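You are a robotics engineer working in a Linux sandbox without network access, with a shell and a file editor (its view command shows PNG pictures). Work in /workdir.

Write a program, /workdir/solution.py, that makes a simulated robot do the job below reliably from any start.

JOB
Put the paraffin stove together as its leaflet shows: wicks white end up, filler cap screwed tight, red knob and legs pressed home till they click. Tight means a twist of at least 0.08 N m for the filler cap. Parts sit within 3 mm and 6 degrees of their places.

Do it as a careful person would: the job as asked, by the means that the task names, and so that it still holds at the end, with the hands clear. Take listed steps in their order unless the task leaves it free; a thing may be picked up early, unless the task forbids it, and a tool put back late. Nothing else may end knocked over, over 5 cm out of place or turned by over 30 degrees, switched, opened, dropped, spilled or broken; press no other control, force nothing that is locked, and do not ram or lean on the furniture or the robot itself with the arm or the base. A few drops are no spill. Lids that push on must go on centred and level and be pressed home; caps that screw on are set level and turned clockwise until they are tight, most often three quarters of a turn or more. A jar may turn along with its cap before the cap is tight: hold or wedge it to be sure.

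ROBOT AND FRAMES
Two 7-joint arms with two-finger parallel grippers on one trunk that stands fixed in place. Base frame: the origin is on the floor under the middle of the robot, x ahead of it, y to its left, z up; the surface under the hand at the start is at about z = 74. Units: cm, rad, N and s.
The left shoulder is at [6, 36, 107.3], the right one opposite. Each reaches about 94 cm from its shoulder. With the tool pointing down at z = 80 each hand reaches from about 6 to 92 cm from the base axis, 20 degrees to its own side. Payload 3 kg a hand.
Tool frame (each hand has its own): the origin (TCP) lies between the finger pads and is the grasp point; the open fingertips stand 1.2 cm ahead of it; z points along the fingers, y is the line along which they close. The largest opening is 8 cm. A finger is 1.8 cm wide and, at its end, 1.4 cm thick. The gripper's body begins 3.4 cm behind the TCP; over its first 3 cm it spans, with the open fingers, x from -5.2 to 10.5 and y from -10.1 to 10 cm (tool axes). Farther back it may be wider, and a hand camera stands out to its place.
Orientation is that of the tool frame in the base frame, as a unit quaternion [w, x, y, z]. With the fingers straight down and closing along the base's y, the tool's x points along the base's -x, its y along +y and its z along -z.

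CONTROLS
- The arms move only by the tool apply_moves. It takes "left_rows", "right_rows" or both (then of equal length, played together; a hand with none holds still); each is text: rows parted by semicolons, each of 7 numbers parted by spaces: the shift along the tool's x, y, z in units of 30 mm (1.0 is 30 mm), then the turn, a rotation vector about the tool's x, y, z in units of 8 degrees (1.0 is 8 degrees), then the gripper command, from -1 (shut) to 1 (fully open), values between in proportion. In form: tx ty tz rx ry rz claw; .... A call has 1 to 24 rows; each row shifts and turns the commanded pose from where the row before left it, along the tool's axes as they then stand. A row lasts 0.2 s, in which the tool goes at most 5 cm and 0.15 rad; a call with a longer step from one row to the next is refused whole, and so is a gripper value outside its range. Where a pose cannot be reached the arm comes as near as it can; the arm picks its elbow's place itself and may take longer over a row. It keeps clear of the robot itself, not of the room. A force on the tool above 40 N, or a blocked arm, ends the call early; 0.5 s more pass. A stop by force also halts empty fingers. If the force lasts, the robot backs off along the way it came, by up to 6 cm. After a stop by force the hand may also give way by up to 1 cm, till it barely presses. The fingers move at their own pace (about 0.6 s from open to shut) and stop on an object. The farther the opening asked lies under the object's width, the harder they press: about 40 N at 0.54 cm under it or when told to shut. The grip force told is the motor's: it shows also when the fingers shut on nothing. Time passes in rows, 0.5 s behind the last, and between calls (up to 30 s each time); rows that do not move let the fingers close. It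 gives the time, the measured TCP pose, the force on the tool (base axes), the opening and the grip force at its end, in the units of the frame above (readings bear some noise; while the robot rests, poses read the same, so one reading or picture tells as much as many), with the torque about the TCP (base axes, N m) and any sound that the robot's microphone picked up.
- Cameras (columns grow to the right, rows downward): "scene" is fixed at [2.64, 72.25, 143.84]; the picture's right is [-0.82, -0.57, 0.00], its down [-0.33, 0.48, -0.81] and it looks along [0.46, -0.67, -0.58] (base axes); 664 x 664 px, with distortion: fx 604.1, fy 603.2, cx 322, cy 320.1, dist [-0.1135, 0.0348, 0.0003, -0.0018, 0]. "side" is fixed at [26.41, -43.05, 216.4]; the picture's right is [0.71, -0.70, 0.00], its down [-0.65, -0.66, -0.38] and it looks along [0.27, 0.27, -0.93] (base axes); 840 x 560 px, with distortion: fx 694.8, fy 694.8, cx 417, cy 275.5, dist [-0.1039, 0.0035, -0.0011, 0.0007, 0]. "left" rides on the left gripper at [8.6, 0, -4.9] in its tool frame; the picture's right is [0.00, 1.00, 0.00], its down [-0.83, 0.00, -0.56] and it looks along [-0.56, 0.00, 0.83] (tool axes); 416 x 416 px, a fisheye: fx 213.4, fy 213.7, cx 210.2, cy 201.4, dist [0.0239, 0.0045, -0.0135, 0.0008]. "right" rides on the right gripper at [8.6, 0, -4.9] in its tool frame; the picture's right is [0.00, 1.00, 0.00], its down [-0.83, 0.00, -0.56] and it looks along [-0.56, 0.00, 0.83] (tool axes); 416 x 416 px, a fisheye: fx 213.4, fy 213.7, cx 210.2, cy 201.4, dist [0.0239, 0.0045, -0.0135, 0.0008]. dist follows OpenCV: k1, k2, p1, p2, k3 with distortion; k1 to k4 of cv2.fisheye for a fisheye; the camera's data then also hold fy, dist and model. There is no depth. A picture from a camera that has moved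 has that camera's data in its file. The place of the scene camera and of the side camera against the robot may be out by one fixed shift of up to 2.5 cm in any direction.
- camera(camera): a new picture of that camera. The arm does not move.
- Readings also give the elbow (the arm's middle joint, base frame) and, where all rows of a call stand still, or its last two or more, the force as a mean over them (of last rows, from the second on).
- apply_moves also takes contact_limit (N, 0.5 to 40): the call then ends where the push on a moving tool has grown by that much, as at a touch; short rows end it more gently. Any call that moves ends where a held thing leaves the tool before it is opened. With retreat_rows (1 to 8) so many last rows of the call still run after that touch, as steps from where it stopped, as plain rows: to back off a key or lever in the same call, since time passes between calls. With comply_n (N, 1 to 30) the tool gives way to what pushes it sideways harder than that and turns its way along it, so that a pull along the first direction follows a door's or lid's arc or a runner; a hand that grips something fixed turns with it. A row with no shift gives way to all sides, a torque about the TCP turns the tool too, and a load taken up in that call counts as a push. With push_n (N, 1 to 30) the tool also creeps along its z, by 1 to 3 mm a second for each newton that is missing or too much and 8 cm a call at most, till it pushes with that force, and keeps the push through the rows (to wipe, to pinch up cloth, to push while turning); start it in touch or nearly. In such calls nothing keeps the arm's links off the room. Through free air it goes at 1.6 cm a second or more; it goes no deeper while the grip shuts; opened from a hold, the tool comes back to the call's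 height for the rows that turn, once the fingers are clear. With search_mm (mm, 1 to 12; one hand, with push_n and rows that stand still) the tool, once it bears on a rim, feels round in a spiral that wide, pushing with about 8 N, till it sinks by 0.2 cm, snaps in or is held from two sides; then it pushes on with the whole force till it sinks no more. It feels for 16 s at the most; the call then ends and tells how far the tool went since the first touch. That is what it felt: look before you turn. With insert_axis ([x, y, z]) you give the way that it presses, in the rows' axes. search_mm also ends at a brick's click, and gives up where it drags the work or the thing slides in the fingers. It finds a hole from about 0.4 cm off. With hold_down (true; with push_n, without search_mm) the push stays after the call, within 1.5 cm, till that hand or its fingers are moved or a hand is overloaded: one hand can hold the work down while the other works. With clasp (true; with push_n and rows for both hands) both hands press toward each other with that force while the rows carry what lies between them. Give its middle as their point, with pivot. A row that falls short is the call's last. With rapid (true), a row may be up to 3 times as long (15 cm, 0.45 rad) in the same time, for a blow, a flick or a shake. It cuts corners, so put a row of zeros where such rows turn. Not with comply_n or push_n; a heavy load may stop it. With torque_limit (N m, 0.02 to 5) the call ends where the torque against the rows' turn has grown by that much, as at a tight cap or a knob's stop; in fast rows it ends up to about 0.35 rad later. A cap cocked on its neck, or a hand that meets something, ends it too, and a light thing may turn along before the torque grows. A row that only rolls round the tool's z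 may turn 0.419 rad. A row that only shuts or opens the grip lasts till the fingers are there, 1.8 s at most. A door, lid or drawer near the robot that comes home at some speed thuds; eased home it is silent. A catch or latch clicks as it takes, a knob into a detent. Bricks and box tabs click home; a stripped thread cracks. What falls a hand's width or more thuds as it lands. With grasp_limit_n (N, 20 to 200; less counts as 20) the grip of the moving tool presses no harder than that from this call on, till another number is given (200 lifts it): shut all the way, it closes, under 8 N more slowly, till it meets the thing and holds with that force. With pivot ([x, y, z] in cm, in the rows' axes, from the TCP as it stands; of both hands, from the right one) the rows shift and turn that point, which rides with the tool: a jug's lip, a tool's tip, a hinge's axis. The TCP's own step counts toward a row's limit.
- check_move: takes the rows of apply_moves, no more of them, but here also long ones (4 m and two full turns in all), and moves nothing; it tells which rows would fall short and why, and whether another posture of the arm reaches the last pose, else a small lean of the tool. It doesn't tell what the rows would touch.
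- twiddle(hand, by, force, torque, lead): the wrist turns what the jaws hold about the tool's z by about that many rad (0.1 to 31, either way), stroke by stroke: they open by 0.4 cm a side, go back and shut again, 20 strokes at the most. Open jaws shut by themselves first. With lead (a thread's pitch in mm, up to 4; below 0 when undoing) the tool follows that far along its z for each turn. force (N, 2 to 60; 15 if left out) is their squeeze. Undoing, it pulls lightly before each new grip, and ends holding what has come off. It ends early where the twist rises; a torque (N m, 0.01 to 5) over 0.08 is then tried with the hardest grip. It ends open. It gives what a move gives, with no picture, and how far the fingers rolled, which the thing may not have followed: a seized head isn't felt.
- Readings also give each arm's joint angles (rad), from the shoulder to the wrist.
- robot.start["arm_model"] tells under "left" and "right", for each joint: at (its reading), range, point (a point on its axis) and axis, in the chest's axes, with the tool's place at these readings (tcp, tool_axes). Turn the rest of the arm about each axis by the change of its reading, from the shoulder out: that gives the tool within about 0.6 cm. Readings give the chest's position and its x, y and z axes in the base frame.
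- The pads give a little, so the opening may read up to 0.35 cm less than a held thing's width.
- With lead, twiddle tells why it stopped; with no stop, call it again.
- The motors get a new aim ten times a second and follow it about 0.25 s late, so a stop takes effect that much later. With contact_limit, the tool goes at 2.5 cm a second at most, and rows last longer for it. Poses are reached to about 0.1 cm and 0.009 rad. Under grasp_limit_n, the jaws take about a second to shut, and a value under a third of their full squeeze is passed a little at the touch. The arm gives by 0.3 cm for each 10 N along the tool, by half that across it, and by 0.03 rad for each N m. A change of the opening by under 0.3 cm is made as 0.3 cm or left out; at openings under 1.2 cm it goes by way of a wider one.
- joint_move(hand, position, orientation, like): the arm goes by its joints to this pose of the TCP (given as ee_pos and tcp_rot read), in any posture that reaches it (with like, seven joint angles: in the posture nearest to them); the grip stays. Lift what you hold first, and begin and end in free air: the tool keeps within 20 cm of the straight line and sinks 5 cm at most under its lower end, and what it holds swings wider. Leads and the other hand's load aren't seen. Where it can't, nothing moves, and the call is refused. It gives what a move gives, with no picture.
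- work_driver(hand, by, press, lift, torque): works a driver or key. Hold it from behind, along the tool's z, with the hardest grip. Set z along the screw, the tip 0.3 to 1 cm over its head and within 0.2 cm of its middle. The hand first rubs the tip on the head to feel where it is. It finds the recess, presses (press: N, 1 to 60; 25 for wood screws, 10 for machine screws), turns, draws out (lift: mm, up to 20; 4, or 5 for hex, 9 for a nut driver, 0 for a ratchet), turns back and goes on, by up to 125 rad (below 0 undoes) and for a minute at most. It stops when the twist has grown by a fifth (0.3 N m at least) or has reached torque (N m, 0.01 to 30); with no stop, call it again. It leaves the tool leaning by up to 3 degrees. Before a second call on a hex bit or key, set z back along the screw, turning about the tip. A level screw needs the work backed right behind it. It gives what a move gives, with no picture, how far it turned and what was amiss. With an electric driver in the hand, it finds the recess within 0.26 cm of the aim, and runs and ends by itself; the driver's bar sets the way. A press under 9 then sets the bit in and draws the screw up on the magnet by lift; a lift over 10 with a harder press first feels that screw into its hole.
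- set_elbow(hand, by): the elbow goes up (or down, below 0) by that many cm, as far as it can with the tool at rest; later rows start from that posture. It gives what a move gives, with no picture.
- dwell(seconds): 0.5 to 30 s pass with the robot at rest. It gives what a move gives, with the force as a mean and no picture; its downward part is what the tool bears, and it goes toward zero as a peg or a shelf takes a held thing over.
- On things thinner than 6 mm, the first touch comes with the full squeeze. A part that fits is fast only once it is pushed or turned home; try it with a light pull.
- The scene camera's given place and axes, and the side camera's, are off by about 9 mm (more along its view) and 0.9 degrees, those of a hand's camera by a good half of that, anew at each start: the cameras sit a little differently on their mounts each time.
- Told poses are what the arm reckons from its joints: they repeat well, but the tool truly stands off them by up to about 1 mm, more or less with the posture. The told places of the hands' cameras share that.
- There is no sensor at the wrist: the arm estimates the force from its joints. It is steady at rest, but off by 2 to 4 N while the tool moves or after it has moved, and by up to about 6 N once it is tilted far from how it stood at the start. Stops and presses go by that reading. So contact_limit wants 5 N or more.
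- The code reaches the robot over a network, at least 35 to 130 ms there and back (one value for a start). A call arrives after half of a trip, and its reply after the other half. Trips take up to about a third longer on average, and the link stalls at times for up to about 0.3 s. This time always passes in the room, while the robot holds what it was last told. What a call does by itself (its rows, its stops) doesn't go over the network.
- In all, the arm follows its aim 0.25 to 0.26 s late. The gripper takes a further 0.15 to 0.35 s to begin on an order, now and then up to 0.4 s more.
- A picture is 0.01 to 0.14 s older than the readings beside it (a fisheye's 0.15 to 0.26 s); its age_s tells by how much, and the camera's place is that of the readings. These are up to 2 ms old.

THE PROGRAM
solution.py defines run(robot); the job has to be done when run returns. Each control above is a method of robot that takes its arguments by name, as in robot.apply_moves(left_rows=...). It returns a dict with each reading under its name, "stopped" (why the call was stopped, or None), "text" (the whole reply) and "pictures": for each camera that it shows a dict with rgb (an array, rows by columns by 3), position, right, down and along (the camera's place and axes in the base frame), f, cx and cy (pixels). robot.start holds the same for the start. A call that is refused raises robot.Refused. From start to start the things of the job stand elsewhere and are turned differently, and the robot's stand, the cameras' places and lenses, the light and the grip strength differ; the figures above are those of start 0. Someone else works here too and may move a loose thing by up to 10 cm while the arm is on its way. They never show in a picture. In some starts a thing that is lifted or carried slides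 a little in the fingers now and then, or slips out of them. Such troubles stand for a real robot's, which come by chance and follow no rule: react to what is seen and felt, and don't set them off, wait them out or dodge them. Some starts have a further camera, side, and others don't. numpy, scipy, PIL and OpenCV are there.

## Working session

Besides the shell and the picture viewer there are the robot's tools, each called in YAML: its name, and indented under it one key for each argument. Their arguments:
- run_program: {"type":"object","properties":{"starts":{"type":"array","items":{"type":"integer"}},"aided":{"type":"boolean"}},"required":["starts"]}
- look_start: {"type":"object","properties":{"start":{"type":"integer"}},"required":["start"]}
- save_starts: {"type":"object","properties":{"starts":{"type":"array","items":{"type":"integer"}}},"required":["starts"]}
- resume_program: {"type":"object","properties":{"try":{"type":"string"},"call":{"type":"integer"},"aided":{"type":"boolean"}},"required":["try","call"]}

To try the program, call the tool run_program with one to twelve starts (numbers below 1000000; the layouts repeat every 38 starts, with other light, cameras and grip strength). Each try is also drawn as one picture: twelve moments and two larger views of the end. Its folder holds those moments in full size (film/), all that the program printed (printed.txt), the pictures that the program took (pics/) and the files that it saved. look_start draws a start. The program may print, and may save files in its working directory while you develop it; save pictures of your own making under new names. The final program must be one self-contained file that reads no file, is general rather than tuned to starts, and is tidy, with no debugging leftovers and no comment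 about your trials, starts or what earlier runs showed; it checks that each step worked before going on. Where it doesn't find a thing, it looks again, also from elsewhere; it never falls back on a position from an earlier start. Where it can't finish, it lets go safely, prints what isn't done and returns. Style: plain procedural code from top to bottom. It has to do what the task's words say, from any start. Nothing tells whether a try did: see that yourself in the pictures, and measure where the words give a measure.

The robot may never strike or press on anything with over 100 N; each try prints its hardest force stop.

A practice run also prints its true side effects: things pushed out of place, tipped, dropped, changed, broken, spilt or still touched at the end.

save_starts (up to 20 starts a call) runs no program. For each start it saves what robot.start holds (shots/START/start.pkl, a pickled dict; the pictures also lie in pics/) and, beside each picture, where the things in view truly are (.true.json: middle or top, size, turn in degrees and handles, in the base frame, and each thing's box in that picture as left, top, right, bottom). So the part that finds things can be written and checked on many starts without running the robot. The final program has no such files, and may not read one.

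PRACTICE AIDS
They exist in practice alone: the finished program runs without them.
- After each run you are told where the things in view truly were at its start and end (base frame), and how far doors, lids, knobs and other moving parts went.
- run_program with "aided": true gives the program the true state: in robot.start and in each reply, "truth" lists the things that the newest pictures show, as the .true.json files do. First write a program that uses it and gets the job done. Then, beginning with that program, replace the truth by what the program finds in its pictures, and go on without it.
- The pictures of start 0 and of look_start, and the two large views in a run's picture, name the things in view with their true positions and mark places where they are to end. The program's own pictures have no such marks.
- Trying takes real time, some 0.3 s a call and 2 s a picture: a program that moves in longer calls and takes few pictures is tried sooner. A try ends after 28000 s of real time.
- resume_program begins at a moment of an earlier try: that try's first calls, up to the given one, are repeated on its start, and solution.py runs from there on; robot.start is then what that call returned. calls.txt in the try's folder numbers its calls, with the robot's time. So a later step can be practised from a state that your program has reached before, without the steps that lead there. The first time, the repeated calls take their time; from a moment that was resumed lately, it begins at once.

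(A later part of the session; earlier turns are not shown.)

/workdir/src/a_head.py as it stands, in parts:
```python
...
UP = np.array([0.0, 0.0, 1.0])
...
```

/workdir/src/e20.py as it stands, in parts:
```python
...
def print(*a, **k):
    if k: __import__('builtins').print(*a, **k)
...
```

run_program:
  starts: [0,2,4,6,9,13,16,19]
  aided: true

```text
start 0: the program ran to its end; ended at 1464 s after 664 calls; force stops 0; side effects: none; picture: runs/054_start0/film.png
truly, at the start (base frame, cm): stove tank middle [68.9, 7.3, 79.1], turned -3.0 degrees; wick middle [46.1, -14.4, 77.5], turned -93.0 degrees; wick middle [45.9, -18.4, 77.5], turned -93.0 degrees; wick middle [45.7, -22.4, 77.5], turned -93.0 degrees; wick middle [45.5, -26.4, 77.5], turned -93.0 degrees; wick middle [51.1, -14.6, 77.5], turned -93.0 degrees; wick middle [50.9, -18.6, 77.5], turned -93.0 degrees; wick middle [50.7, -22.6, 77.5], turned -93.0 degrees; heat shield middle [60.5, -33.1, 80.0], turned -178.0 degrees; wick middle [50.5, -26.6, 77.5], turned -93.0 degrees; inner flame sleeve middle [79.2, -31.7, 76.8], turned -96.0 degrees; outer flame sleeve middle [68.5, -16.5, 79.3], turned -93.0 degrees; pan support middle [69.6, 34.3, 76.6], turned -21.0 degrees; stove leg middle [48.9, 36.5, 81.5], turned -93.0 degrees; stove leg middle [48.7, 31.0, 81.5], turned -93.0 degrees; filler cap middle [43.4, 36.3, 75.6], turned 132.0 degrees
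truly, at the end (base frame, cm): stove tank middle [68.9, 7.3, 79.1], turned -3.0 degrees; wick middle [65.4, 9.0, 83.9], turned -62.0 degrees; wick middle [45.9, -18.4, 77.5], turned -93.0 degrees; wick middle [45.7, -22.4, 77.5], turned -93.0 degrees; wick middle [45.5, -26.4, 77.5], turned -93.0 degrees; wick middle [72.6, 8.6, 83.9], turned -67.0 degrees; wick middle [72.4, 5.7, 83.9], turned -168.0 degrees; wick middle [63.4, -4.6, 75.7], turned -99.0 degrees; heat shield middle [60.5, -33.1, 80.0], turned -178.0 degrees; wick middle [50.5, -26.6, 77.5], turned -93.0 degrees; inner flame sleeve middle [79.2, -31.7, 76.8], turned -96.0 degrees; outer flame sleeve middle [68.5, -16.5, 79.3], turned -93.0 degrees; pan support middle [69.6, 34.3, 76.6], turned -21.0 degrees; stove leg middle [48.9, 36.5, 81.5], turned -93.0 degrees; stove leg middle [48.7, 31.0, 81.5], turned -93.0 degrees; filler cap middle [43.4, 36.3, 75.6], turned 132.0 degrees

start 2: the program ran to its end; ended at 1624 s after 776 calls; force stops 0; side effects: none; picture: runs/054_start2/film.png
truly, at the start (base frame, cm): stove tank middle [60.4, 6.3, 79.1], turned -90.0 degrees; wick middle [51.5, -11.3, 77.5], turned -90.0 degrees; wick middle [51.6, -15.3, 77.5], turned -90.0 degrees; wick middle [51.6, -19.3, 77.5], turned -90.0 degrees; wick middle [51.6, -23.3, 77.5], turned -90.0 degrees; wick middle [56.5, -11.3, 77.5], turned -90.0 degrees; wick middle [56.6, -15.3, 77.5], turned -90.0 degrees; wick middle [56.6, -19.3, 77.5], turned -90.0 degrees; heat shield middle [75.7, -33.7, 79.8], turned -55.0 degrees; wick middle [56.6, -23.3, 77.5], turned -90.0 degrees; inner flame sleeve middle [53.2, -41.9, 76.8], turned -174.0 degrees; outer flame sleeve middle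 [80.4, -3.1, 79.3], turned -9.0 degrees; pan support middle [66.0, 46.0, 76.6], turned -80.0 degrees; stove leg middle [51.7, 39.7, 81.5], turned -90.0 degrees; stove leg middle [51.7, 34.2, 81.5], turned -90.0 degrees; filler cap middle [53.9, 25.4, 76.1], turned -70.0 degrees
truly, at the end (base frame, cm): stove tank middle [60.4, 6.3, 79.1], turned -90.0 degrees; wick middle [56.8, 7.7, 83.9], turned -100.0 degrees; wick middle [56.5, -7.8, 75.7], turned 117.0 degrees; wick middle [61.9, 2.7, 83.9], turned -88.0 degrees; wick middle [51.6, -23.3, 77.5], turned -90.0 degrees; wick middle [64.0, 7.8, 83.9], turned -37.0 degrees; wick middle [64.0, 4.8, 83.9], turned -74.0 degrees; wick middle [56.8, 4.7, 83.9], turned -23.0 degrees; heat shield middle [75.7, -33.7, 79.8], turned -55.0 degrees; wick middle [59.0, 2.7, 83.9], turned -115.0 degrees; inner flame sleeve middle [53.2, -41.9, 76.8], turned -174.0 degrees; outer flame sleeve middle [80.4, -3.1, 79.3], turned -9.0 degrees; pan support middle [66.0, 46.0, 76.6], turned -80.0 degrees; stove leg middle [51.7, 39.7, 81.5], turned -90.0 degrees; stove leg middle [51.7, 34.2, 81.5], turned -90.0 degrees; filler cap middle [53.9, 25.4, 76.1], turned -70.0 degrees

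start 4: the program ran to its end; ended at 1464 s after 731 calls; force stops 0; side effects: none; picture: runs/054_start4/film.png
truly, at the start (base frame, cm): stove tank middle [59.1, -3.7, 79.1], turned -91.0 degrees; wick middle [49.9, -21.1, 77.5], turned -91.0 degrees; wick middle [49.8, -25.1, 77.5], turned -91.0 degrees; wick middle [49.8, -29.1, 77.5], turned -91.0 degrees; wick middle [49.7, -33.1, 77.5], turned -91.0 degrees; wick middle [54.9, -21.2, 77.5], turned -91.0 degrees; wick middle [54.8, -25.2, 77.5], turned -91.0 degrees; wick middle [54.8, -29.2, 77.5], turned -91.0 degrees; heat shield middle [77.0, -44.0, 79.6], turned -166.0 degrees; wick middle [54.7, -33.2, 77.5], turned -91.0 degrees; inner flame sleeve middle [50.8, -45.2, 79.5], turned -85.0 degrees; outer flame sleeve middle [72.4, -22.4, 79.3], turned -91.0 degrees; pan support middle [65.4, 22.6, 76.6], turned 84.0 degrees; stove leg middle [51.1, 29.9, 81.5], turned -91.0 degrees; stove leg middle [51.1, 24.4, 81.5], turned -91.0 degrees; filler cap middle [47.2, 13.3, 76.1], turned -103.0 degrees
truly, at the end (base frame, cm): stove tank middle [59.1, -3.7, 79.1], turned -91.0 degrees; wick middle [55.5, -2.2, 83.9], turned -78.0 degrees; wick middle [55.5, -5.2, 83.9], turned -69.0 degrees; wick middle [57.6, -7.3, 83.9], turned 2.0 degrees; wick middle [49.7, -33.1, 77.5], turned -91.0 degrees; wick middle [62.8, -2.3, 83.9], turned -137.0 degrees; wick middle [62.7, -5.3, 83.9], turned -8.0 degrees; wick middle [60.6, -7.4, 83.9], turned -171.0 degrees; heat shield middle [77.0, -44.0, 79.6], turned -166.0 degrees; wick middle [54.7, -33.2, 77.5], turned -91.0 degrees; inner flame sleeve middle [50.8, -45.2, 79.5], turned -85.0 degrees; outer flame sleeve middle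 [72.4, -22.4, 79.3], turned -91.0 degrees; pan support middle [65.4, 22.6, 76.6], turned 84.0 degrees; stove leg middle [51.1, 29.9, 81.5], turned -91.0 degrees; stove leg middle [51.1, 24.4, 81.5], turned -91.0 degrees; filler cap middle [47.2, 13.3, 76.1], turned -103.0 degrees

start 6: the program ran to its end; ended at 2401 s after 1102 calls; force stops 0; side effects: none; picture: runs/054_start6/film.png
truly, at the start (base frame, cm): stove tank middle [51.5, 4.4, 79.1], turned -92.0 degrees; wick middle [42.0, -12.8, 77.5], turned -92.0 degrees; wick middle [41.8, -16.8, 77.5], turned -92.0 degrees; wick middle [41.7, -20.8, 77.5], turned -92.0 degrees; wick middle [41.6, -24.8, 77.5], turned -92.0 degrees; wick middle [47.0, -13.0, 77.5], turned -92.0 degrees; wick middle [46.8, -17.0, 77.5], turned -92.0 degrees; wick middle [46.7, -21.0, 77.5], turned -92.0 degrees; heat shield middle [68.3, -32.4, 79.9], turned 5.0 degrees; wick middle [46.6, -25.0, 77.5], turned -92.0 degrees; inner flame sleeve middle [44.3, -45.2, 76.8], turned -176.0 degrees; outer flame sleeve middle [70.7, -7.2, 79.3], turned 87.0 degrees; pan support middle [63.1, 33.8, 76.6], turned -138.0 degrees; stove leg middle [44.1, 38.2, 81.5], turned -92.0 degrees; stove leg middle [43.9, 32.7, 81.5], turned -92.0 degrees; filler cap middle [41.6, 28.6, 76.1], turned -72.0 degrees
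truly, at the end (base frame, cm): stove tank middle [51.5, 4.4, 79.1], turned -92.0 degrees; wick middle [48.0, 6.0, 83.9], turned -40.0 degrees; wick middle [52.9, 0.7, 83.9], turned -26.0 degrees; wick middle [47.9, 3.0, 83.9], turned -117.0 degrees; wick middle [41.6, -24.8, 77.5], turned -92.0 degrees; wick middle [55.2, 5.8, 83.9], turned -108.0 degrees; wick middle [55.1, 2.8, 83.9], turned -72.0 degrees; wick middle [49.9, 0.8, 83.9], turned -27.0 degrees; heat shield middle [68.3, -32.4, 79.9], turned 5.0 degrees; wick middle [46.6, -25.0, 77.5], turned -92.0 degrees; inner flame sleeve middle [44.3, -45.2, 76.8], turned -176.0 degrees; outer flame sleeve middle [70.7, -7.2, 79.3], turned 87.0 degrees; pan support middle [63.1, 33.8, 76.6], turned -138.0 degrees; stove leg middle [44.1, 38.2, 81.5], turned -92.0 degrees; stove leg middle [43.9, 32.7, 81.5], turned -92.0 degrees; filler cap middle [41.6, 28.6, 76.1], turned -72.0 degrees

start 9: the program ran to its end; ended at 1664 s after 800 calls; force stops 0; side effects: none; picture: runs/054_start9/film.png
truly, at the start (base frame, cm): stove tank middle [67.5, 12.5, 79.1], turned -92.0 degrees; wick middle [57.9, -4.7, 77.5], turned -92.0 degrees; wick middle [57.8, -8.7, 77.5], turned -92.0 degrees; wick middle [57.6, -12.7, 77.5], turned -92.0 degrees; wick middle [57.5, -16.7, 77.5], turned -92.0 degrees; wick middle [62.9, -4.9, 77.5], turned -92.0 degrees; wick middle [62.8, -8.9, 77.5], turned -92.0 degrees; wick middle [62.6, -12.9, 77.5], turned -92.0 degrees; heat shield middle [82.5, -22.9, 80.0], turned 68.0 degrees; wick middle [62.5, -16.9, 77.5], turned -92.0 degrees; inner flame sleeve middle [64.4, -37.2, 76.8], turned -6.0 degrees; outer flame sleeve middle [80.4, -6.5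, 79.3], turned -92.0 degrees; pan support middle [85.5, 40.8, 76.6], turned -30.0 degrees; stove leg middle [60.2, 46.3, 81.5], turned -92.0 degrees; stove leg middle [60.0, 40.8, 81.5], turned -92.0 degrees; filler cap middle [58.1, 29.4, 76.1], turned -107.0 degrees
truly, at the end (base frame, cm): stove tank middle [67.5, 12.5, 79.1], turned -92.0 degrees; wick middle [64.0, 14.1, 83.9], turned 165.0 degrees; wick middle [63.9, 11.1, 83.9], turned -83.0 degrees; wick middle [65.9, 8.9, 83.9], turned -46.0 degrees; wick middle [57.5, -16.7, 77.5], turned -92.0 degrees; wick middle [71.2, 13.8, 83.9], turned -97.0 degrees; wick middle [71.1, 10.9, 83.9], turned -78.0 degrees; wick middle [68.9, 8.8, 83.9], turned 39.0 degrees; heat shield middle [82.5, -22.9, 80.0], turned 68.0 degrees; wick middle [62.5, -16.9, 77.5], turned -92.0 degrees; inner flame sleeve middle [64.4, -37.2, 76.8], turned -6.0 degrees; outer flame sleeve middle [80.4, -6.5, 79.3], turned -92.0 degrees; pan support middle [85.5, 40.8, 76.6], turned -30.0 degrees; stove leg middle [60.2, 46.3, 81.5], turned -92.0 degrees; stove leg middle [60.0, 40.8, 81.5], turned -92.0 degrees; filler cap middle [58.1, 29.4, 76.1], turned -107.0 degrees

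start 13: the program ran to its end; ended at 1552 s after 752 calls; force stops 0; side effects: none; picture: runs/054_start13/film.png
truly, at the start (base frame, cm): stove tank middle [44.9, 10.4, 79.1], turned -90.0 degrees; wick middle [35.8, -7.1, 77.5], turned -90.0 degrees; wick middle [35.8, -11.1, 77.5], turned -90.0 degrees; wick middle [35.8, -15.1, 77.5], turned -90.0 degrees; wick middle [35.7, -19.1, 77.5], turned -90.0 degrees; wick middle [40.8, -7.1, 77.5], turned -90.0 degrees; wick middle [40.8, -11.1, 77.5], turned -90.0 degrees; wick middle [40.8, -15.1, 77.5], turned -90.0 degrees; heat shield middle [61.8, -32.3, 79.5], turned -48.0 degrees; wick middle [40.7, -19.1, 77.5], turned -90.0 degrees; inner flame sleeve middle [40.5, -25.1, 79.5], turned 162.0 degrees; outer flame sleeve middle [50.3, -11.5, 79.3], turned 23.0 degrees; pan support middle [60.1, 46.3, 76.5], turned 106.0 degrees; stove leg middle [36.6, 43.9, 81.5], turned -90.0 degrees; stove leg middle [36.5, 38.4, 81.5], turned -90.0 degrees; filler cap middle [35.6, 27.0, 76.1], turned -120.0 degrees
truly, at the end (base frame, cm): stove tank middle [44.9, 10.4, 79.1], turned -90.0 degrees; wick middle [41.3, 11.9, 83.9], turned -65.0 degrees; wick middle [41.3, 8.9, 83.9], turned -167.0 degrees; wick middle [43.4, 6.8, 83.9], turned -30.0 degrees; wick middle [35.7, -19.1, 77.5], turned -90.0 degrees; wick middle [48.5, 11.9, 83.9], turned -42.0 degrees; wick middle [48.5, 8.8, 83.9], turned -26.0 degrees; wick middle [46.4, 6.8, 83.9], turned -158.0 degrees; heat shield middle [61.8, -32.3, 79.5], turned -48.0 degrees; wick middle [40.7, -19.1, 77.5], turned -90.0 degrees; inner flame sleeve middle [40.5, -25.1, 79.5], turned 162.0 degrees; outer flame sleeve middle [50.3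, -11.5, 79.3], turned 23.0 degrees; pan support middle [60.1, 46.3, 76.5], turned 106.0 degrees; stove leg middle [36.6, 43.9, 81.5], turned -90.0 degrees; stove leg middle [36.5, 38.4, 81.5], turned -90.0 degrees; filler cap middle [35.6, 27.0, 76.1], turned -120.0 degrees

start 16: the program ran to its end; ended at 1580 s after 747 calls; force stops 0; side effects: none; picture: runs/054_start16/film.png
truly, at the start (base frame, cm): stove tank middle [50.6, -3.2, 79.1], turned -93.0 degrees; wick middle [40.6, -20.2, 77.5], turned -93.0 degrees; wick middle [40.4, -24.2, 77.5], turned -93.0 degrees; wick middle [40.2, -28.2, 77.5], turned -93.0 degrees; wick middle [40.0, -32.2, 77.5], turned -93.0 degrees; wick middle [45.6, -20.5, 77.5], turned -93.0 degrees; wick middle [45.4, -24.4, 77.5], turned -93.0 degrees; wick middle [45.2, -28.4, 77.5], turned -93.0 degrees; heat shield middle [64.0, -44.5, 79.7], turned 30.0 degrees; wick middle [45.0, -32.4, 77.5], turned -93.0 degrees; inner flame sleeve middle [46.6, -41.1, 79.5], turned 117.0 degrees; outer flame sleeve middle [63.1, -22.4, 79.3], turned -93.0 degrees; pan support middle [64.3, 30.0, 76.6], turned -68.0 degrees; stove leg middle [43.9, 30.7, 81.5], turned -93.0 degrees; stove leg middle [43.6, 25.2, 81.5], turned -93.0 degrees; filler cap middle [54.4, 12.4, 76.1], turned -47.0 degrees
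truly, at the end (base frame, cm): stove tank middle [50.6, -3.2, 79.1], turned -93.0 degrees; wick middle [47.1, -1.5, 83.9], turned -48.0 degrees; wick middle [46.9, -4.5, 83.9], turned -73.0 degrees; wick middle [48.9, -6.7, 83.9], turned -4.0 degrees; wick middle [40.0, -32.2, 77.5], turned -93.0 degrees; wick middle [54.3, -1.9, 83.9], turned -110.0 degrees; wick middle [54.1, -4.9, 83.9], turned -63.0 degrees; wick middle [51.9, -6.9, 83.9], turned -78.0 degrees; heat shield middle [64.0, -44.5, 79.7], turned 30.0 degrees; wick middle [45.0, -32.4, 77.5], turned -93.0 degrees; inner flame sleeve middle [46.6, -41.1, 79.5], turned 117.0 degrees; outer flame sleeve middle [63.1, -22.4, 79.3], turned -93.0 degrees; pan support middle [64.3, 30.0, 76.6], turned -68.0 degrees; stove leg middle [43.9, 30.7, 81.5], turned -93.0 degrees; stove leg middle [43.6, 25.2, 81.5], turned -93.0 degrees; filler cap middle [54.4, 12.4, 76.1], turned -47.0 degrees

start 19: the program ran to its end; ended at 1562 s after 765 calls; force stops 0; side effects: none; picture: runs/054_start19/film.png
truly, at the start (base frame, cm): stove tank middle [52.6, 1.8, 79.1], turned -91.0 degrees; wick middle [43.4, -15.5, 77.5], turned -91.0 degrees; wick middle [43.3, -19.5, 77.5], turned -91.0 degrees; wick middle [43.3, -23.5, 77.5], turned -91.0 degrees; wick middle [43.3, -27.5, 77.5], turned -91.0 degrees; wick middle [48.4, -15.6, 77.5], turned -91.0 degrees; wick middle [48.3, -19.6, 77.5], turned -91.0 degrees; wick middle [48.3, -23.6, 77.5], turned -91.0 degrees; heat shield middle [65.0, -35.8, 80.0], turned 74.0 degrees; wick middle [48.3, -27.6, 77.5], turned -91.0 degrees; inner flame sleeve middle [47.9, -48.1, 76.8], turned 178.0 degrees; outer flame sleeve middle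 [65.9, -16.8, 79.3], turned -91.0 degrees; pan support middle [65.0, 32.1, 76.6], turned 30.0 degrees; stove leg middle [44.5, 35.4, 81.5], turned -91.0 degrees; stove leg middle [44.4, 29.9, 81.5], turned -91.0 degrees; filler cap middle [45.3, 46.5, 74.9], turned 180.0 degrees
truly, at the end (base frame, cm): stove tank middle [52.6, 1.8, 79.1], turned -91.0 degrees; wick middle [49.0, 3.4, 83.9], turned -118.0 degrees; wick middle [49.0, 0.4, 83.9], turned -73.0 degrees; wick middle [51.1, -1.7, 83.9], turned -26.0 degrees; wick middle [43.3, -27.5, 77.5], turned -91.0 degrees; wick middle [56.2, 3.3, 83.9], turned -109.0 degrees; wick middle [56.2, 0.3, 83.9], turned -82.0 degrees; wick middle [54.1, -1.8, 83.9], turned -72.0 degrees; heat shield middle [65.0, -35.8, 80.0], turned 74.0 degrees; wick middle [48.3, -27.6, 77.5], turned -91.0 degrees; inner flame sleeve middle [47.9, -48.1, 76.8], turned 178.0 degrees; outer flame sleeve middle [65.9, -16.8, 79.3], turned -91.0 degrees; pan support middle [65.0, 32.1, 76.6], turned 30.0 degrees; stove leg middle [44.5, 35.4, 81.5], turned -91.0 degrees; stove leg middle [44.4, 29.9, 81.5], turned -91.0 degrees; filler cap middle [45.3, 46.5, 74.9], turned 180.0 degrees
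```

```bash
cd /workdir; cat > dr.py <<'EOF'
import sys,glob,re
# one line per drop: what followed it
for d in sorted(glob.glob('/workdir/runs/%s*'%sys.argv[1]),key=lambda d:int(d.split('start')[-1])):
    out=''; last=''
    for l in open(d+'/log.txt'):
        m=re.match(r'\s*(\d+) (p\d+) (.*)',l)
        if not m: continue
        t,p,b=m.groups()
        if 'NOTE DROP' in b: out+='\n %s %s '%(t,p)+re.sub(r"[\[\]'(),]|\.\d(?=[,\]])","",re.sub(r'\s+',' ',b.split('from')[1])).split(' r ',1)[1]+': '; last='drop'
        elif not out: continue
        elif b.startswith('PLAN'):
            last='rest' if "'rest'" in b else 'home'; g=re.search(r'tilt (\S+)',b).group(1)
            if float(g)>0.1: out+=last[0].upper()+'(%s) '%('L' if ' left ' in b else 'R')
        elif b.startswith('grip') and last=='rest': out+='g%s '%b.split()[1]
        elif 'NOTE slide' in b: out+='SLIDE '
        elif b.startswith('TROUBLE') and 'on purpose' not in b: out+='[%s %s] '%(t,b.split(',) ')[1][:34])
        elif b.startswith('checkpoint'): out+='OK '
        elif 'GIVEN UP' in b: out+='GIVEN UP'
    print('==',d.split('start')[-1],out)
EOF
python3 dr.py 054
```

```text
== 0 
 134 p21 28 to 51 -14 77 0 r 28: OK 
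 380 p54 32 to 50 -18 77 0 r 32: OK 
 624 p87 32 to 50 -18 77 0 r 32: OK 
 864 p120 13 to 65 -5 77 0 r 13: SLIDE [1075 there is no way to take the wick ] [1260 there is no way to take the wick ] [1446 there is no way to take the wick ] GIVEN UP
== 2 
 143 p21 15 to 57 -8 77 0 r 15: OK 
 380 p54 13 to 53 -5 77 0 r 13: OK 
 617 p87 14 to 57 -7 77 0 r 14: OK 
 884 p120 17 to 56 -7 75 90 r 15: OK 
 1149 p156 27 to 56 -7 75 90 r 15: OK 
 1408 p189 30 to 56 -7 75 90 r 15: OK 
== 4 
 138 p21 13 to 55 -16 77 0 r 13: OK 
 354 p54 18 to 50 -19 78 0 r 18: OK 
 594 p87 16 to 56 -19 78 0 r 16: OK 
 823 p120 23 to 49 -25 77 0 r 23: OK 
 1050 p153 26 to 54 -29 77 0 r 26: OK 
 1265 p186 16 to 51 -17 77 0 r 16: OK 
== 6 
 202 p31 18 to 46 -13 77 0 r 18: OK 
 446 p64 13 to 46 -8 77 0 r 13: OK 
 681 p97 17 to 48 -12 78 0 r 17: OK 
 917 p130 16 to 44 -8 75 90 r 15: R(L) g0.0 [1124 the fingers did not close on the w] R(L) g0.0 [1339 the fingers did not close on the w] OK 
 1604 p222 18 to 46 -8 75 90 r 14: [1762 there is no way to take the wick ] R(R) g0.86 H(R) OK 
 2102 p286 14 to 53 -10 75 90 r 15: R(R) g4.59 H(L) OK 
== 9 
 132 p21 18 to 62 -4 77 0 r 18: OK 
 367 p54 17 to 60 0 75 90 r 14: R(L) g0.85 H(R) OK 
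 711 p91 22 to 62 -8 77 0 r 22: OK 
 959 p124 16 to 60 -1 77 0 r 16: OK 
 1202 p157 26 to 62 -12 77 0 r 26: OK 
 1448 p190 27 to 57 -12 77 0 r 27: OK 
== 13 
 136 p21 14 to 42 -3 77 0 r 14: OK 
 381 p54 15 to 39 -3 77 0 r 15: OK 
 625 p87 21 to 41 -10 78 0 r 21: OK 
 874 p120 22 to 36 -10 78 0 r 22: OK 
 1111 p153 20 to 41 -9 78 0 r 20: OK 
 1352 p186 16 to 42 -5 78 0 r 16: OK 
== 16 
 144 p21 18 to 45 -20 77 0 r 18: OK 
 382 p54 20 to 40 -20 77 0 r 20: OK 
 630 p87 19 to 46 -21 78 0 r 19: OK 
 880 p120 22 to 41 -23 78 0 r 22: OK 
 1127 p153 22 to 46 -24 78 0 r 22: OK 
 1373 p186 19 to 45 -21 78 0 r 19: OK 
== 19 
 140 p21 18 to 48 -15 77 0 r 18: OK 
 389 p54 19 to 44 -14 78 0 r 19: OK 
 625 p87 22 to 48 -19 77 0 r 22: OK 
 864 p120 20 to 45 -16 78 0 r 20: OK 
 1126 p156 22 to 49 -19 78 0 r 22: OK 
 1362 p189 25 to 44 -22 78 0 r 25: OK 
```

```bash
cd /workdir; ls; ls runs | tail -15; wc -l src/*.py; cat mode.txt; cat build.sh; cat final.py
```

```text
__pycache__
ba0.py
blk.py
blkv.py
build.sh
dev.py
dims.py
dr.py
ed.py
ev.py
final.py
geo0.pkl
geo0.py
hh.py
hs.py
jj.py
knobs.py
lg.sh
mode.txt
mont.py
ok.py
pics
pl.py
reg.py
rs.sh
runs
shots
sm.py
solution.py
src
st.py
start0
t1.py
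t2.py
t3.py
t4.py
tab.py
tab2.py
tab3.py
vis0.py
049_start1010
049_start1011
049_start1012
050_start1001
051_start1001
052_start1001
053_start1001
054_start0
054_start13
054_start16
054_start19
054_start2
054_start4
054_start6
054_start9
   131 src/a_head.py
   145 src/b_motion.py
    39 src/base0.py
   273 src/c_camera.py
   103 src/d_tank.py
    94 src/dbg.py
    25 src/e1.py
     8 src/e10.py
    27 src/e11.py
     6 src/e12.py
     8 src/e13.py
    24 src/e14.py
     6 src/e15.py
    27 src/e16.py
    36 src/e17.py
    13 src/e18.py
     7 src/e19.py
    29 src/e2.py
    39 src/e20.py
    30 src/e3.py
    17 src/e4.py
    25 src/e5.py
    39 src/e6.py
    19 src/e7.py
    13 src/e8.py
    24 src/e9.py
   161 src/e_parts.py
   253 src/f_find.py
   181 src/g_room.py
   291 src/h_plan.py
   174 src/i_look.py
   535 src/j_work.py
  2802 total
wick 0
#!/bin/bash
# build.sh [extra files in src]  -> solution.py
cd /workdir; cat src/[a-z]_*.py > solution.py; for f in "$@"; do cat src/$f.py >> solution.py; done; python3 -m py_compile solution.py
"""Builds solution.py from src without the debugging statements."""
import ast, glob, re, builtins
text = ''.join(open(f).read() for f in sorted(glob.glob('/workdir/src/[a-z]_*.py')))
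drop = set()
for node in ast.walk(ast.parse(text)):
    if isinstance(node, ast.Expr) and isinstance(node.value, ast.Call) and getattr(node.value.func, 'id', '') in ('note', 'note_if', 'spy', 'tell_plan', 'checkpoint'):
        drop |= set(range(node.lineno, node.end_lineno + 1))
text = '\n'.join(l for k, l in enumerate(text.split('\n'), 1) if k not in drop).rstrip() + '\n'
tree = ast.parse(text)
open('/workdir/solution.py', 'w').write(text)
names = [n.id for n in ast.walk(tree) if isinstance(n, ast.Name) and isinstance(n.ctx, ast.Load)]
tops = [n.name for n in tree.body if isinstance(n, (ast.FunctionDef, ast.ClassDef))] + [t.id for n in tree.body if isinstance(n, ast.Assign) for x in n.targets for t in ast.walk(x) if isinstance(t, ast.Name)]
print('unused top', [t for t in tops if t not in names], 'twice', {t for t in tops if tops.count(t) > 1})
known = set(tops) | set(dir(builtins)) | {'np', 'itertools', 'math', 'cv2', 'map_coordinates', 'Rotation'}
for f in tree.body:
    if isinstance(f, ast.FunctionDef):
        stored = {n.id for n in ast.walk(f) if isinstance(n, ast.Name) and isinstance(n.ctx, ast.Store)} | {a.arg for n in ast.walk(f) if isinstance(n, ast.arguments) for a in n.args + n.kwonlyargs + [x for x in (n.vararg, n.kwarg) if x]}
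        stored |= {n.name for n in ast.walk(f) if isinstance(n, (ast.FunctionDef, ast.ExceptHandler)) and n is not f and n.name}
        loaded = {n.id for n in ast.walk(f) if isinstance(n, ast.Name) and isinstance(n.ctx, ast.Load)}
        if stored - loaded - {'_'}: print('unused local', f.name, stored - loaded - {'_'})
        if loaded - stored - known: print('UNKNOWN', f.name, loaded - stored - known)
        if stored & set(tops): print('shadows', f.name, stored & set(tops))
lines = text.split('\n')
print(len(lines), 'lines;', 'long:', [(k, len(l)) for k, l in enumerate(lines, 1) if len(l) > 130])
```

```bash
cd /workdir; python3 final.py; cp solution.py /tmp/final_c11.py; sed -n 1,420p solution.py
```

```text
unused top ['run'] twice set()
unused local get_to_know {'attempt'}
unused local prepare {'attempt'}
2217 lines; long: []
"""Puts the wick stove together in the order of its leaflet. Lengths are in cm, angles in rad."""
import itertools
import math

import cv2
import numpy as np
from scipy.ndimage import map_coordinates
from scipy.spatial.transform import Rotation

UP = np.array([0.0, 0.0, 1.0])
EYE = np.eye(3)
DOWN = np.diag([-1.0, 1.0, -1.0])
SIDE = {'left': 1.0, 'right': -1.0}
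OTHER = {'left': 'right', 'right': 'left'}
TABLE, BOARD = 74.0, 75.2
BOARD_HALF = (16.45, 42.9)
CRUISE, ALOFT = 88.5, 120.0
LENS = np.array([8.6, 0.0, -4.9])
FAR = 1e3
CELL = 0.3
STROKE = math.pi / 3
THIRD = 2 * math.pi / 3
WOOD = np.array([0.40, 0.35, 0.25])

# Places on the tank: radius, bearing in degrees and height above its foot.
MIDDLE = (0.0, 0.0, 0.0)
NECK = (10.2, -40.0, 6.4)
SPINDLE = (10.2, -140.0, 6.8)
TUBES = [(3.9, 22.5 + 45.0 * k, 7.8) for k in range(8)]
SOCKETS = [(9.2, 30.0 + 120.0 * k, 7.2) for k in range(3)]

# Weights of red, green and blue. Wood comes to about zero in 'red' and 'brass'; grey and white are below zero in 'brass'.
TINTS = {'light': np.array([1.0, 1.0, 1.0]), 'green': np.array([-3.0, 3.0, 0.0]), 'red': np.array([3.0, -6.0, 3.0]),
         'brass': np.array([0.0, 3.0, -4.2]), 'blue': np.array([0.0, 0.0, 3.0])}

state = {}


class Trouble(Exception):
    """A step went wrong and has to be begun again."""


# Pictures that show nothing of use can also leave a search or a fit without data.
MISHAPS = (Trouble, ValueError, IndexError)


# ---------------------------------------------------------------- geometry

def vec(*values):
    return np.array(values, float)


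def norm(v):
    return float(np.linalg.norm(v))


def unit(v):
    return np.asarray(v, float) / (norm(v) + 1e-12)


def turn(w):
    return Rotation.from_rotvec(w).as_matrix()


def turn_of(R):
    return Rotation.from_matrix(R).as_rotvec()


def swing(a, b):
    """The shortest rotation that takes direction a to direction b."""
    axis = np.cross(a, b)
    if norm(axis) < 1e-9:
        axis = np.cross(a, [0.6, 0.8, 0.0])
    return turn(unit(axis) * angle(a, b))


def angle(a, b):
    return math.acos(np.clip(unit(a) @ unit(b), -1.0, 1.0))


def wrap(a):
    return (a + math.pi) % (2 * math.pi) - math.pi


def flat(a):
    return vec(math.cos(a), math.sin(a), 0.0)


def bearing(v):
    return math.atan2(v[1], v[0])


def at_height(p, z):
    return vec(p[0], p[1], z)


def spun(a):
    return np.array([[math.cos(a), -math.sin(a), 0.0], [math.sin(a), math.cos(a), 0.0], [0.0, 0.0, 1.0]])


def upright(yaw):
    """Fingers straight down, the camera looking along the given bearing."""
    return spun(yaw) @ DOWN


def compose(outer, inner):
    return outer[0] + outer[1] @ inner[0], outer[1] @ inner[1]


def inverse(pose):
    return -pose[1].T @ pose[0], pose[1].T


def raised(pose, by):
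    return pose[0] + UP * by, pose[1]


def pointing(axis):
    """A frame with z along the axis and y level."""
    return spun(bearing(axis)) @ turn([0.0, angle(UP, axis), 0.0])


def polar(place):
    return place[0] * flat(math.radians(place[1])) + UP * place[2]


def on_tank(place):
    p, R = state['tank']
    return p + R @ polar(place)


# ---------------------------------------------------------------- moving
# A pose is a pair of a position and a rotation matrix.

def call(name, **arguments):
    try:
        state['reading'] = getattr(state['robot'], name)(**arguments)
    except state['robot'].Refused as refusal:
        raise Trouble(str(refusal))
    state['heard'] += ' ' + str(state['reading'].get('heard') or '')
    return state['reading']


def read(hand, name):
    return np.array(state['reading'][hand + '_' + name], float)


def tool(hand):
    w, x, y, z = read(hand, 'tcp_rot')
    return read(hand, 'ee_pos'), Rotation.from_quat([x, y, z, w]).as_matrix()


def shoulder(hand):
    return vec(6.0, 36.0 * SIDE[hand], 107.3)


def easy_yaw(hand, p):
    """The yaw in the middle of the wrist's range."""
    return bearing(p - shoulder(hand)) - 0.8 * SIDE[hand]


def wrist(hand, pose):
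    p, R = pose
    behind_hand = p - 20.7 * R[:, 2]
    way = shoulder(hand) - behind_hand
    return behind_hand + 8.8 * unit(way - (way @ R[:, 2]) * R[:, 2])


def stretch(hand, pose):
    return norm(wrist(hand, pose) - shoulder(hand))


def bend(hand, pose):
    """How far the tool is bent down from the line of the forearm, with the elbow up."""
    way, z = wrist(hand, pose) - shoulder(hand), pose[1][:, 2]
    at_wrist = math.acos(np.clip((39.3 ** 2 - 32.7 ** 2 + way @ way) / (2 * 39.3 * norm(way)), -1.0, 1.0))
    return math.pi - angle(UP, way) - at_wrist - 0.21 - math.atan2(z @ flat(bearing(way)), -z[2])


def yaw_and_lean(hand, pose):
    """Splits an orientation into a yaw within the wrist's range and a lean from the vertical."""
    p, R = pose
    lean = swing(-UP, R[:, 2])
    return easy_yaw(hand, p) + wrap(bearing(-(lean.T @ R)[:, 0]) - easy_yaw(hand, p)), turn_of(lean)


def between(hand, start, end, step, sweep=0.145):
    """The poses of a straight move, in steps no longer than step and sweep."""
    (yaw0, lean0), (yaw1, lean1) = yaw_and_lean(hand, start), yaw_and_lean(hand, end)
    if abs(wrap(yaw1 - yaw0)) < 0.3:
        yaw1 = yaw0 + wrap(yaw1 - yaw0)
    count = max(1, math.ceil(max(norm(end[0] - start[0]) / step, (abs(yaw1 - yaw0) + norm(lean1 - lean0)) / sweep)))
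    return [(start[0] + (end[0] - start[0]) * t, turn(lean0 + (lean1 - lean0) * t) @ upright(yaw0 + (yaw1 - yaw0) * t))
            for t in np.arange(1, count + 1) / count]


def rows_through(hand, poses, step, sweep=0.145):
    path = [tool(hand)]
    for pose in poses:
        path += between(hand, path[-1], pose, step, sweep)
    return [np.r_[R0.T @ (p1 - p0) / 3.0, turn_of(R0.T @ R1) / math.radians(8)]
            for (p0, R0), (p1, R1) in zip(path, path[1:])]


def as_text(hand, rows):
    claw = state['jaws'][hand] / 4.0 - 1.0
    return '; '.join(' '.join('%.5f' % v for v in [*row, claw]) for row in rows)


def play(hand, rows, **options):
    for k in range(0, len(rows), 24):
        reply = call('apply_moves', **{hand + '_rows': as_text(hand, rows[k:k + 24])}, **options)
        if reply['stopped'] or 'out of reach' in reply['text']:
            break
    return reply


def still(count):
    return [np.zeros(6)] * count


def in_reach(hand, poses):
    rows = rows_through(hand, poses, 200.0, 1.1)
    try:
        return 'every row is in reach' in state['robot'].check_move(**{hand + '_rows': as_text(hand, rows)})['text']
    except state['robot'].Refused:
        return False


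def touch(hand, pose, step, limit):
    """Moves until the push on the tool has grown by the limit; tells whether it has."""
    stopped = play(hand, rows_through(hand, [pose], step) + still(2), contact_limit=limit)['stopped']
    if stopped and 'left the tool' in stopped:
        raise Trouble(stopped)
    return bool(stopped)


def height_over(hand, pose):
    return tool(hand)[0][2] - pose[0][2]


def misses(hand, pose):
    p, R = tool(hand)
    return max(norm(p - pose[0]), 10 * norm(turn_of(R.T @ pose[1])))


def move(hand, *poses, step=4.0, **options):
    """Goes through the poses in straight lines."""
    for way in (poses, poses[-1:]):
        stopped = play(hand, rows_through(hand, way, step) + still(2), **options)['stopped']
        if stopped:
            raise Trouble(stopped)
        if misses(hand, poses[-1]) < 0.6:
            return
        if misses(hand, poses[-1]) > 2.0:
            break
    raise Trouble('the %s hand did not get to its place' % hand)


def lower(hand, pose, step, limit):
    """Goes down to a pose, feeling for things in the way; a first stop may be the arm's own friction."""
    if touch(hand, pose, step, limit):
        move(hand, raised(tool(hand), 0.5), step=0.5)
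        move(hand, pose, step=0.3, contact_limit=25)
    elif misses(hand, pose) > 0.6:
        raise Trouble('the %s hand did not get down to its place' % hand)


def jaws(hand, width):
    state['jaws'][hand] = float(np.clip(width, 0.0, 8.0))
    play(hand, still(4))
    return float(read(hand, 'opening'))


# ---------------------------------------------------------------- seeing

def make_shot(hand, picture):
    rgb = cv2.GaussianBlur(np.asarray(picture['rgb'], np.float32), (0, 0), 0.6) * state['balance'][hand]
    shot = {'hand': hand, 'rgb': rgb, 'tool': tool(hand), 'gap': float(read(hand, 'opening')),
            'eye': np.array(picture['position'], float),
            'axes': np.array([picture['right'], picture['down'], picture['along']], float).T,
            'focus': vec(picture['f'], picture['fy']), 'centre': vec(picture['cx'], picture['cy']),
            'lens': np.array(picture['dist'], float), 'layers': {}}
    shot['clear'] = clear_view(shot)
    return shot


def look(hand):
    return make_shot(hand, state['robot'].camera(camera=hand)['pictures'][hand])


def tint(shot, name):
    """How much of a colour each pixel has, whatever its brightness."""
    return (shot['rgb'] @ TINTS[name] / (shot['rgb'].sum(2) + 30.0)).astype(np.float32)


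def camera(shot):
    """The camera's true place and axes: the told ones, corrected by how it sits on its mount."""
    mount = state['mount'][shot['hand']]
    return shot['eye'] + shot['axes'] @ mount[:3], shot['axes'] @ turn(mount[3:])


def lens_gain(shot, theta):
    k, t = shot['lens'], theta * theta
    return 1 + t * (k[0] + t * (k[1] + t * (k[2] + t * k[3])))


def project(shot, points):
    eye, axes = camera(shot)
    q = (np.asarray(points) - eye) @ axes
    radius = np.hypot(q[..., 0], q[..., 1]) + 1e-9
    theta = np.minimum(np.arctan2(radius, q[..., 2]), 1.45)
    return q[..., :2] * (theta * lens_gain(shot, theta) / radius)[..., None] * shot['focus'] + shot['centre']


def corners(xs, ys, zs):
    return np.array([[x, y, z] for x in xs for y in ys for z in zs], float)


def clear_view(shot):
    """The part of a picture that neither the lens's rim nor the hand itself covers."""
    height, width = shot['rgb'].shape[:2]
    mask = np.zeros((height, width), np.uint8)
    cv2.circle(mask, tuple(int(v) for v in shot['centre']), int(1.09 * shot['focus'][0]), 1, -1)
    mask[:3], mask[:, :3], mask[:, -3:] = 0, 0, 0
    p, R = shot['tool']
    half = shot['gap'] / 2
    edge = project(shot, p + np.array([[3.0, y, -3.3] for y in np.linspace(-12, 12, 13)]) @ R.T)
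    cv2.fillPoly(mask, [np.vstack([edge, [[width * 2, height], [-width, height]]]).astype(np.int32)], 0)
    for side in (-1, 1):
        tip = corners((-1, 1), (side * (half - 0.05), side * (half + 1.55)), (1.3, -1.0))
        root = corners((-1.1, 1.1), (side * (half + 0.4), side * (half + 3.0)), (-2.0, -3.6))
        for piece in (tip, np.vstack([tip[1::2], root])):
            cv2.fillConvexPoly(mask, cv2.convexHull(project(shot, p + piece @ R.T).astype(np.int32)), 0)
    return mask.astype(np.float32)


def sample(image, pixels):
    if image.ndim == 3:
        return np.stack([sample(image[..., k], pixels) for k in range(3)], -1)
    return map_coordinates(image, [pixels[..., 1], pixels[..., 0]], order=1, mode='constant')


def ramp(values, low, high):
    return np.clip((values - low) / (high - low), 0.0, 1.0).astype(np.float32)


def layer(shot, name):
    """How well each pixel matches a kind of surface, from 0 to 1."""
    if name not in shot['layers']:
        red, green, brass = (tint(shot, colour) for colour in ('red', 'green', 'brass'))
        light = np.log(shot['rgb'].sum(2) + 20.0)
        if name == 'dark':
            hollow = cv2.morphologyEx(light, cv2.MORPH_BLACKHAT, np.ones((25, 25), np.uint8))
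            match = ramp(hollow, 0.25, 0.7) * ramp(green, 0.15, 0.05) * ramp(brass, 0.15, 0.0)
        elif name == 'rim':
            blue = np.log(shot['rgb'][..., 2] + 15.0)
            match = ramp(cv2.morphologyEx(blue, cv2.MORPH_TOPHAT, np.ones((7, 7), np.uint8)), 0.08, 0.3)
        else:
            match = {'red': ramp(red, 0.45, 0.9), 'green': ramp(green, 0.0, 0.2), 'pale': ramp(brass, -0.1, -0.25),
                     'brass': ramp(brass, 0.22, 0.45) * ramp(green, 0.12, 0.02) * ramp(red, 0.1, -0.1),
                     'wood': ramp(brass, -0.2, -0.1) * ramp(green, 0.02, -0.05),
                     'light': ramp(light, 5.0, 6.7)}[name]
        shot['layers'][name] = match
    return shot['layers'][name]


# ---------------------------------------------------------------- searching the table
# A mark is (kind of surface, height above the board, weight, shape); a shape is a ring's radii or a box's bounds.

def grid(middle, reach):
    """Ground points round a middle, as rows along x and columns along y."""
    xs, ys = (middle[k] + np.arange(-reach[k], reach[k] + CELL / 2, CELL) for k in (0, 1))
    return np.stack([*np.meshgrid(xs, ys, indexing='ij'), np.zeros((len(xs), len(ys)))], -1)


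def from_above(shots, name, points):
    """A kind of surface laid over points of one height and summed over the shots, and the sum of their weights."""
    total, weight = 0.0, 0.0
    for shot in shots:
        pixels = project(shot, points).astype(np.float32)
        ways = camera(shot)[0] - points
        seen = cv2.remap(shot['clear'], pixels, None, cv2.INTER_LINEAR)
        seen = seen * (np.maximum(ways[..., 2], 0.0) / np.linalg.norm(ways, axis=-1)) ** 2
        total, weight = total + seen * cv2.remap(layer(shot, name), pixels, None, cv2.INTER_LINEAR), weight + seen
    return total / (weight + 1e-3), np.minimum(weight / 0.3, 1.0)


def kernel(shape, heading):
    cells = math.ceil((shape[1] if len(shape) == 2 else math.hypot(*np.abs(shape).reshape(2, 2).max(1))) / CELL)
    x, y = np.meshgrid(*[np.arange(-cells, cells + 1) * CELL] * 2, indexing='ij')
    u, v = x * math.cos(heading) + y * math.sin(heading), y * math.cos(heading) - x * math.sin(heading)
    if len(shape) == 2:
        inside = (np.hypot(u, v) >= shape[0]) & (np.hypot(u, v) <= shape[1])
    else:
        inside = (u >= shape[0]) & (u <= shape[1]) & (v >= shape[2]) & (v <= shape[3])
    return inside.astype(np.float32) / inside.sum()


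def hunt(shots, marks, points, headings=(0.0,), allowed=True, count=1, apart=2.5):
    """The places where the marks show best, as (score, point, heading)."""
    maps = {(name, z): from_above(shots, name, points + UP * (BOARD + z)) for name, z in {m[:2] for m in marks}}
    scores = np.zeros((len(headings), *points.shape[:2]))
    for k, heading in enumerate(headings):
        for name, z, weight, shape in marks:
            match, seen = maps[name, z]
            total, share = (cv2.filter2D(np.float32(image), -1, kernel(shape, heading), borderType=cv2.BORDER_CONSTANT)
                            for image in (match * seen, seen))
            scores[k] += weight * total / np.maximum(share, 0.6)
    best = np.where(allowed, scores.max(0), -9.0)
    found = []
    for _ in range(count):
        i, j = np.unravel_index(np.argmax(best), best.shape)
        found.append((float(best[i, j]), points[i, j], headings[scores[:, i, j].argmax()]))
        best[np.linalg.norm(points - points[i, j], axis=-1) < apart] = -9.0
    return found


# ---------------------------------------------------------------- fitting outlines to pictures
# An outline is a list of curves in a part's own frame: (tint, kind, points, tangents, outward normals).
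```

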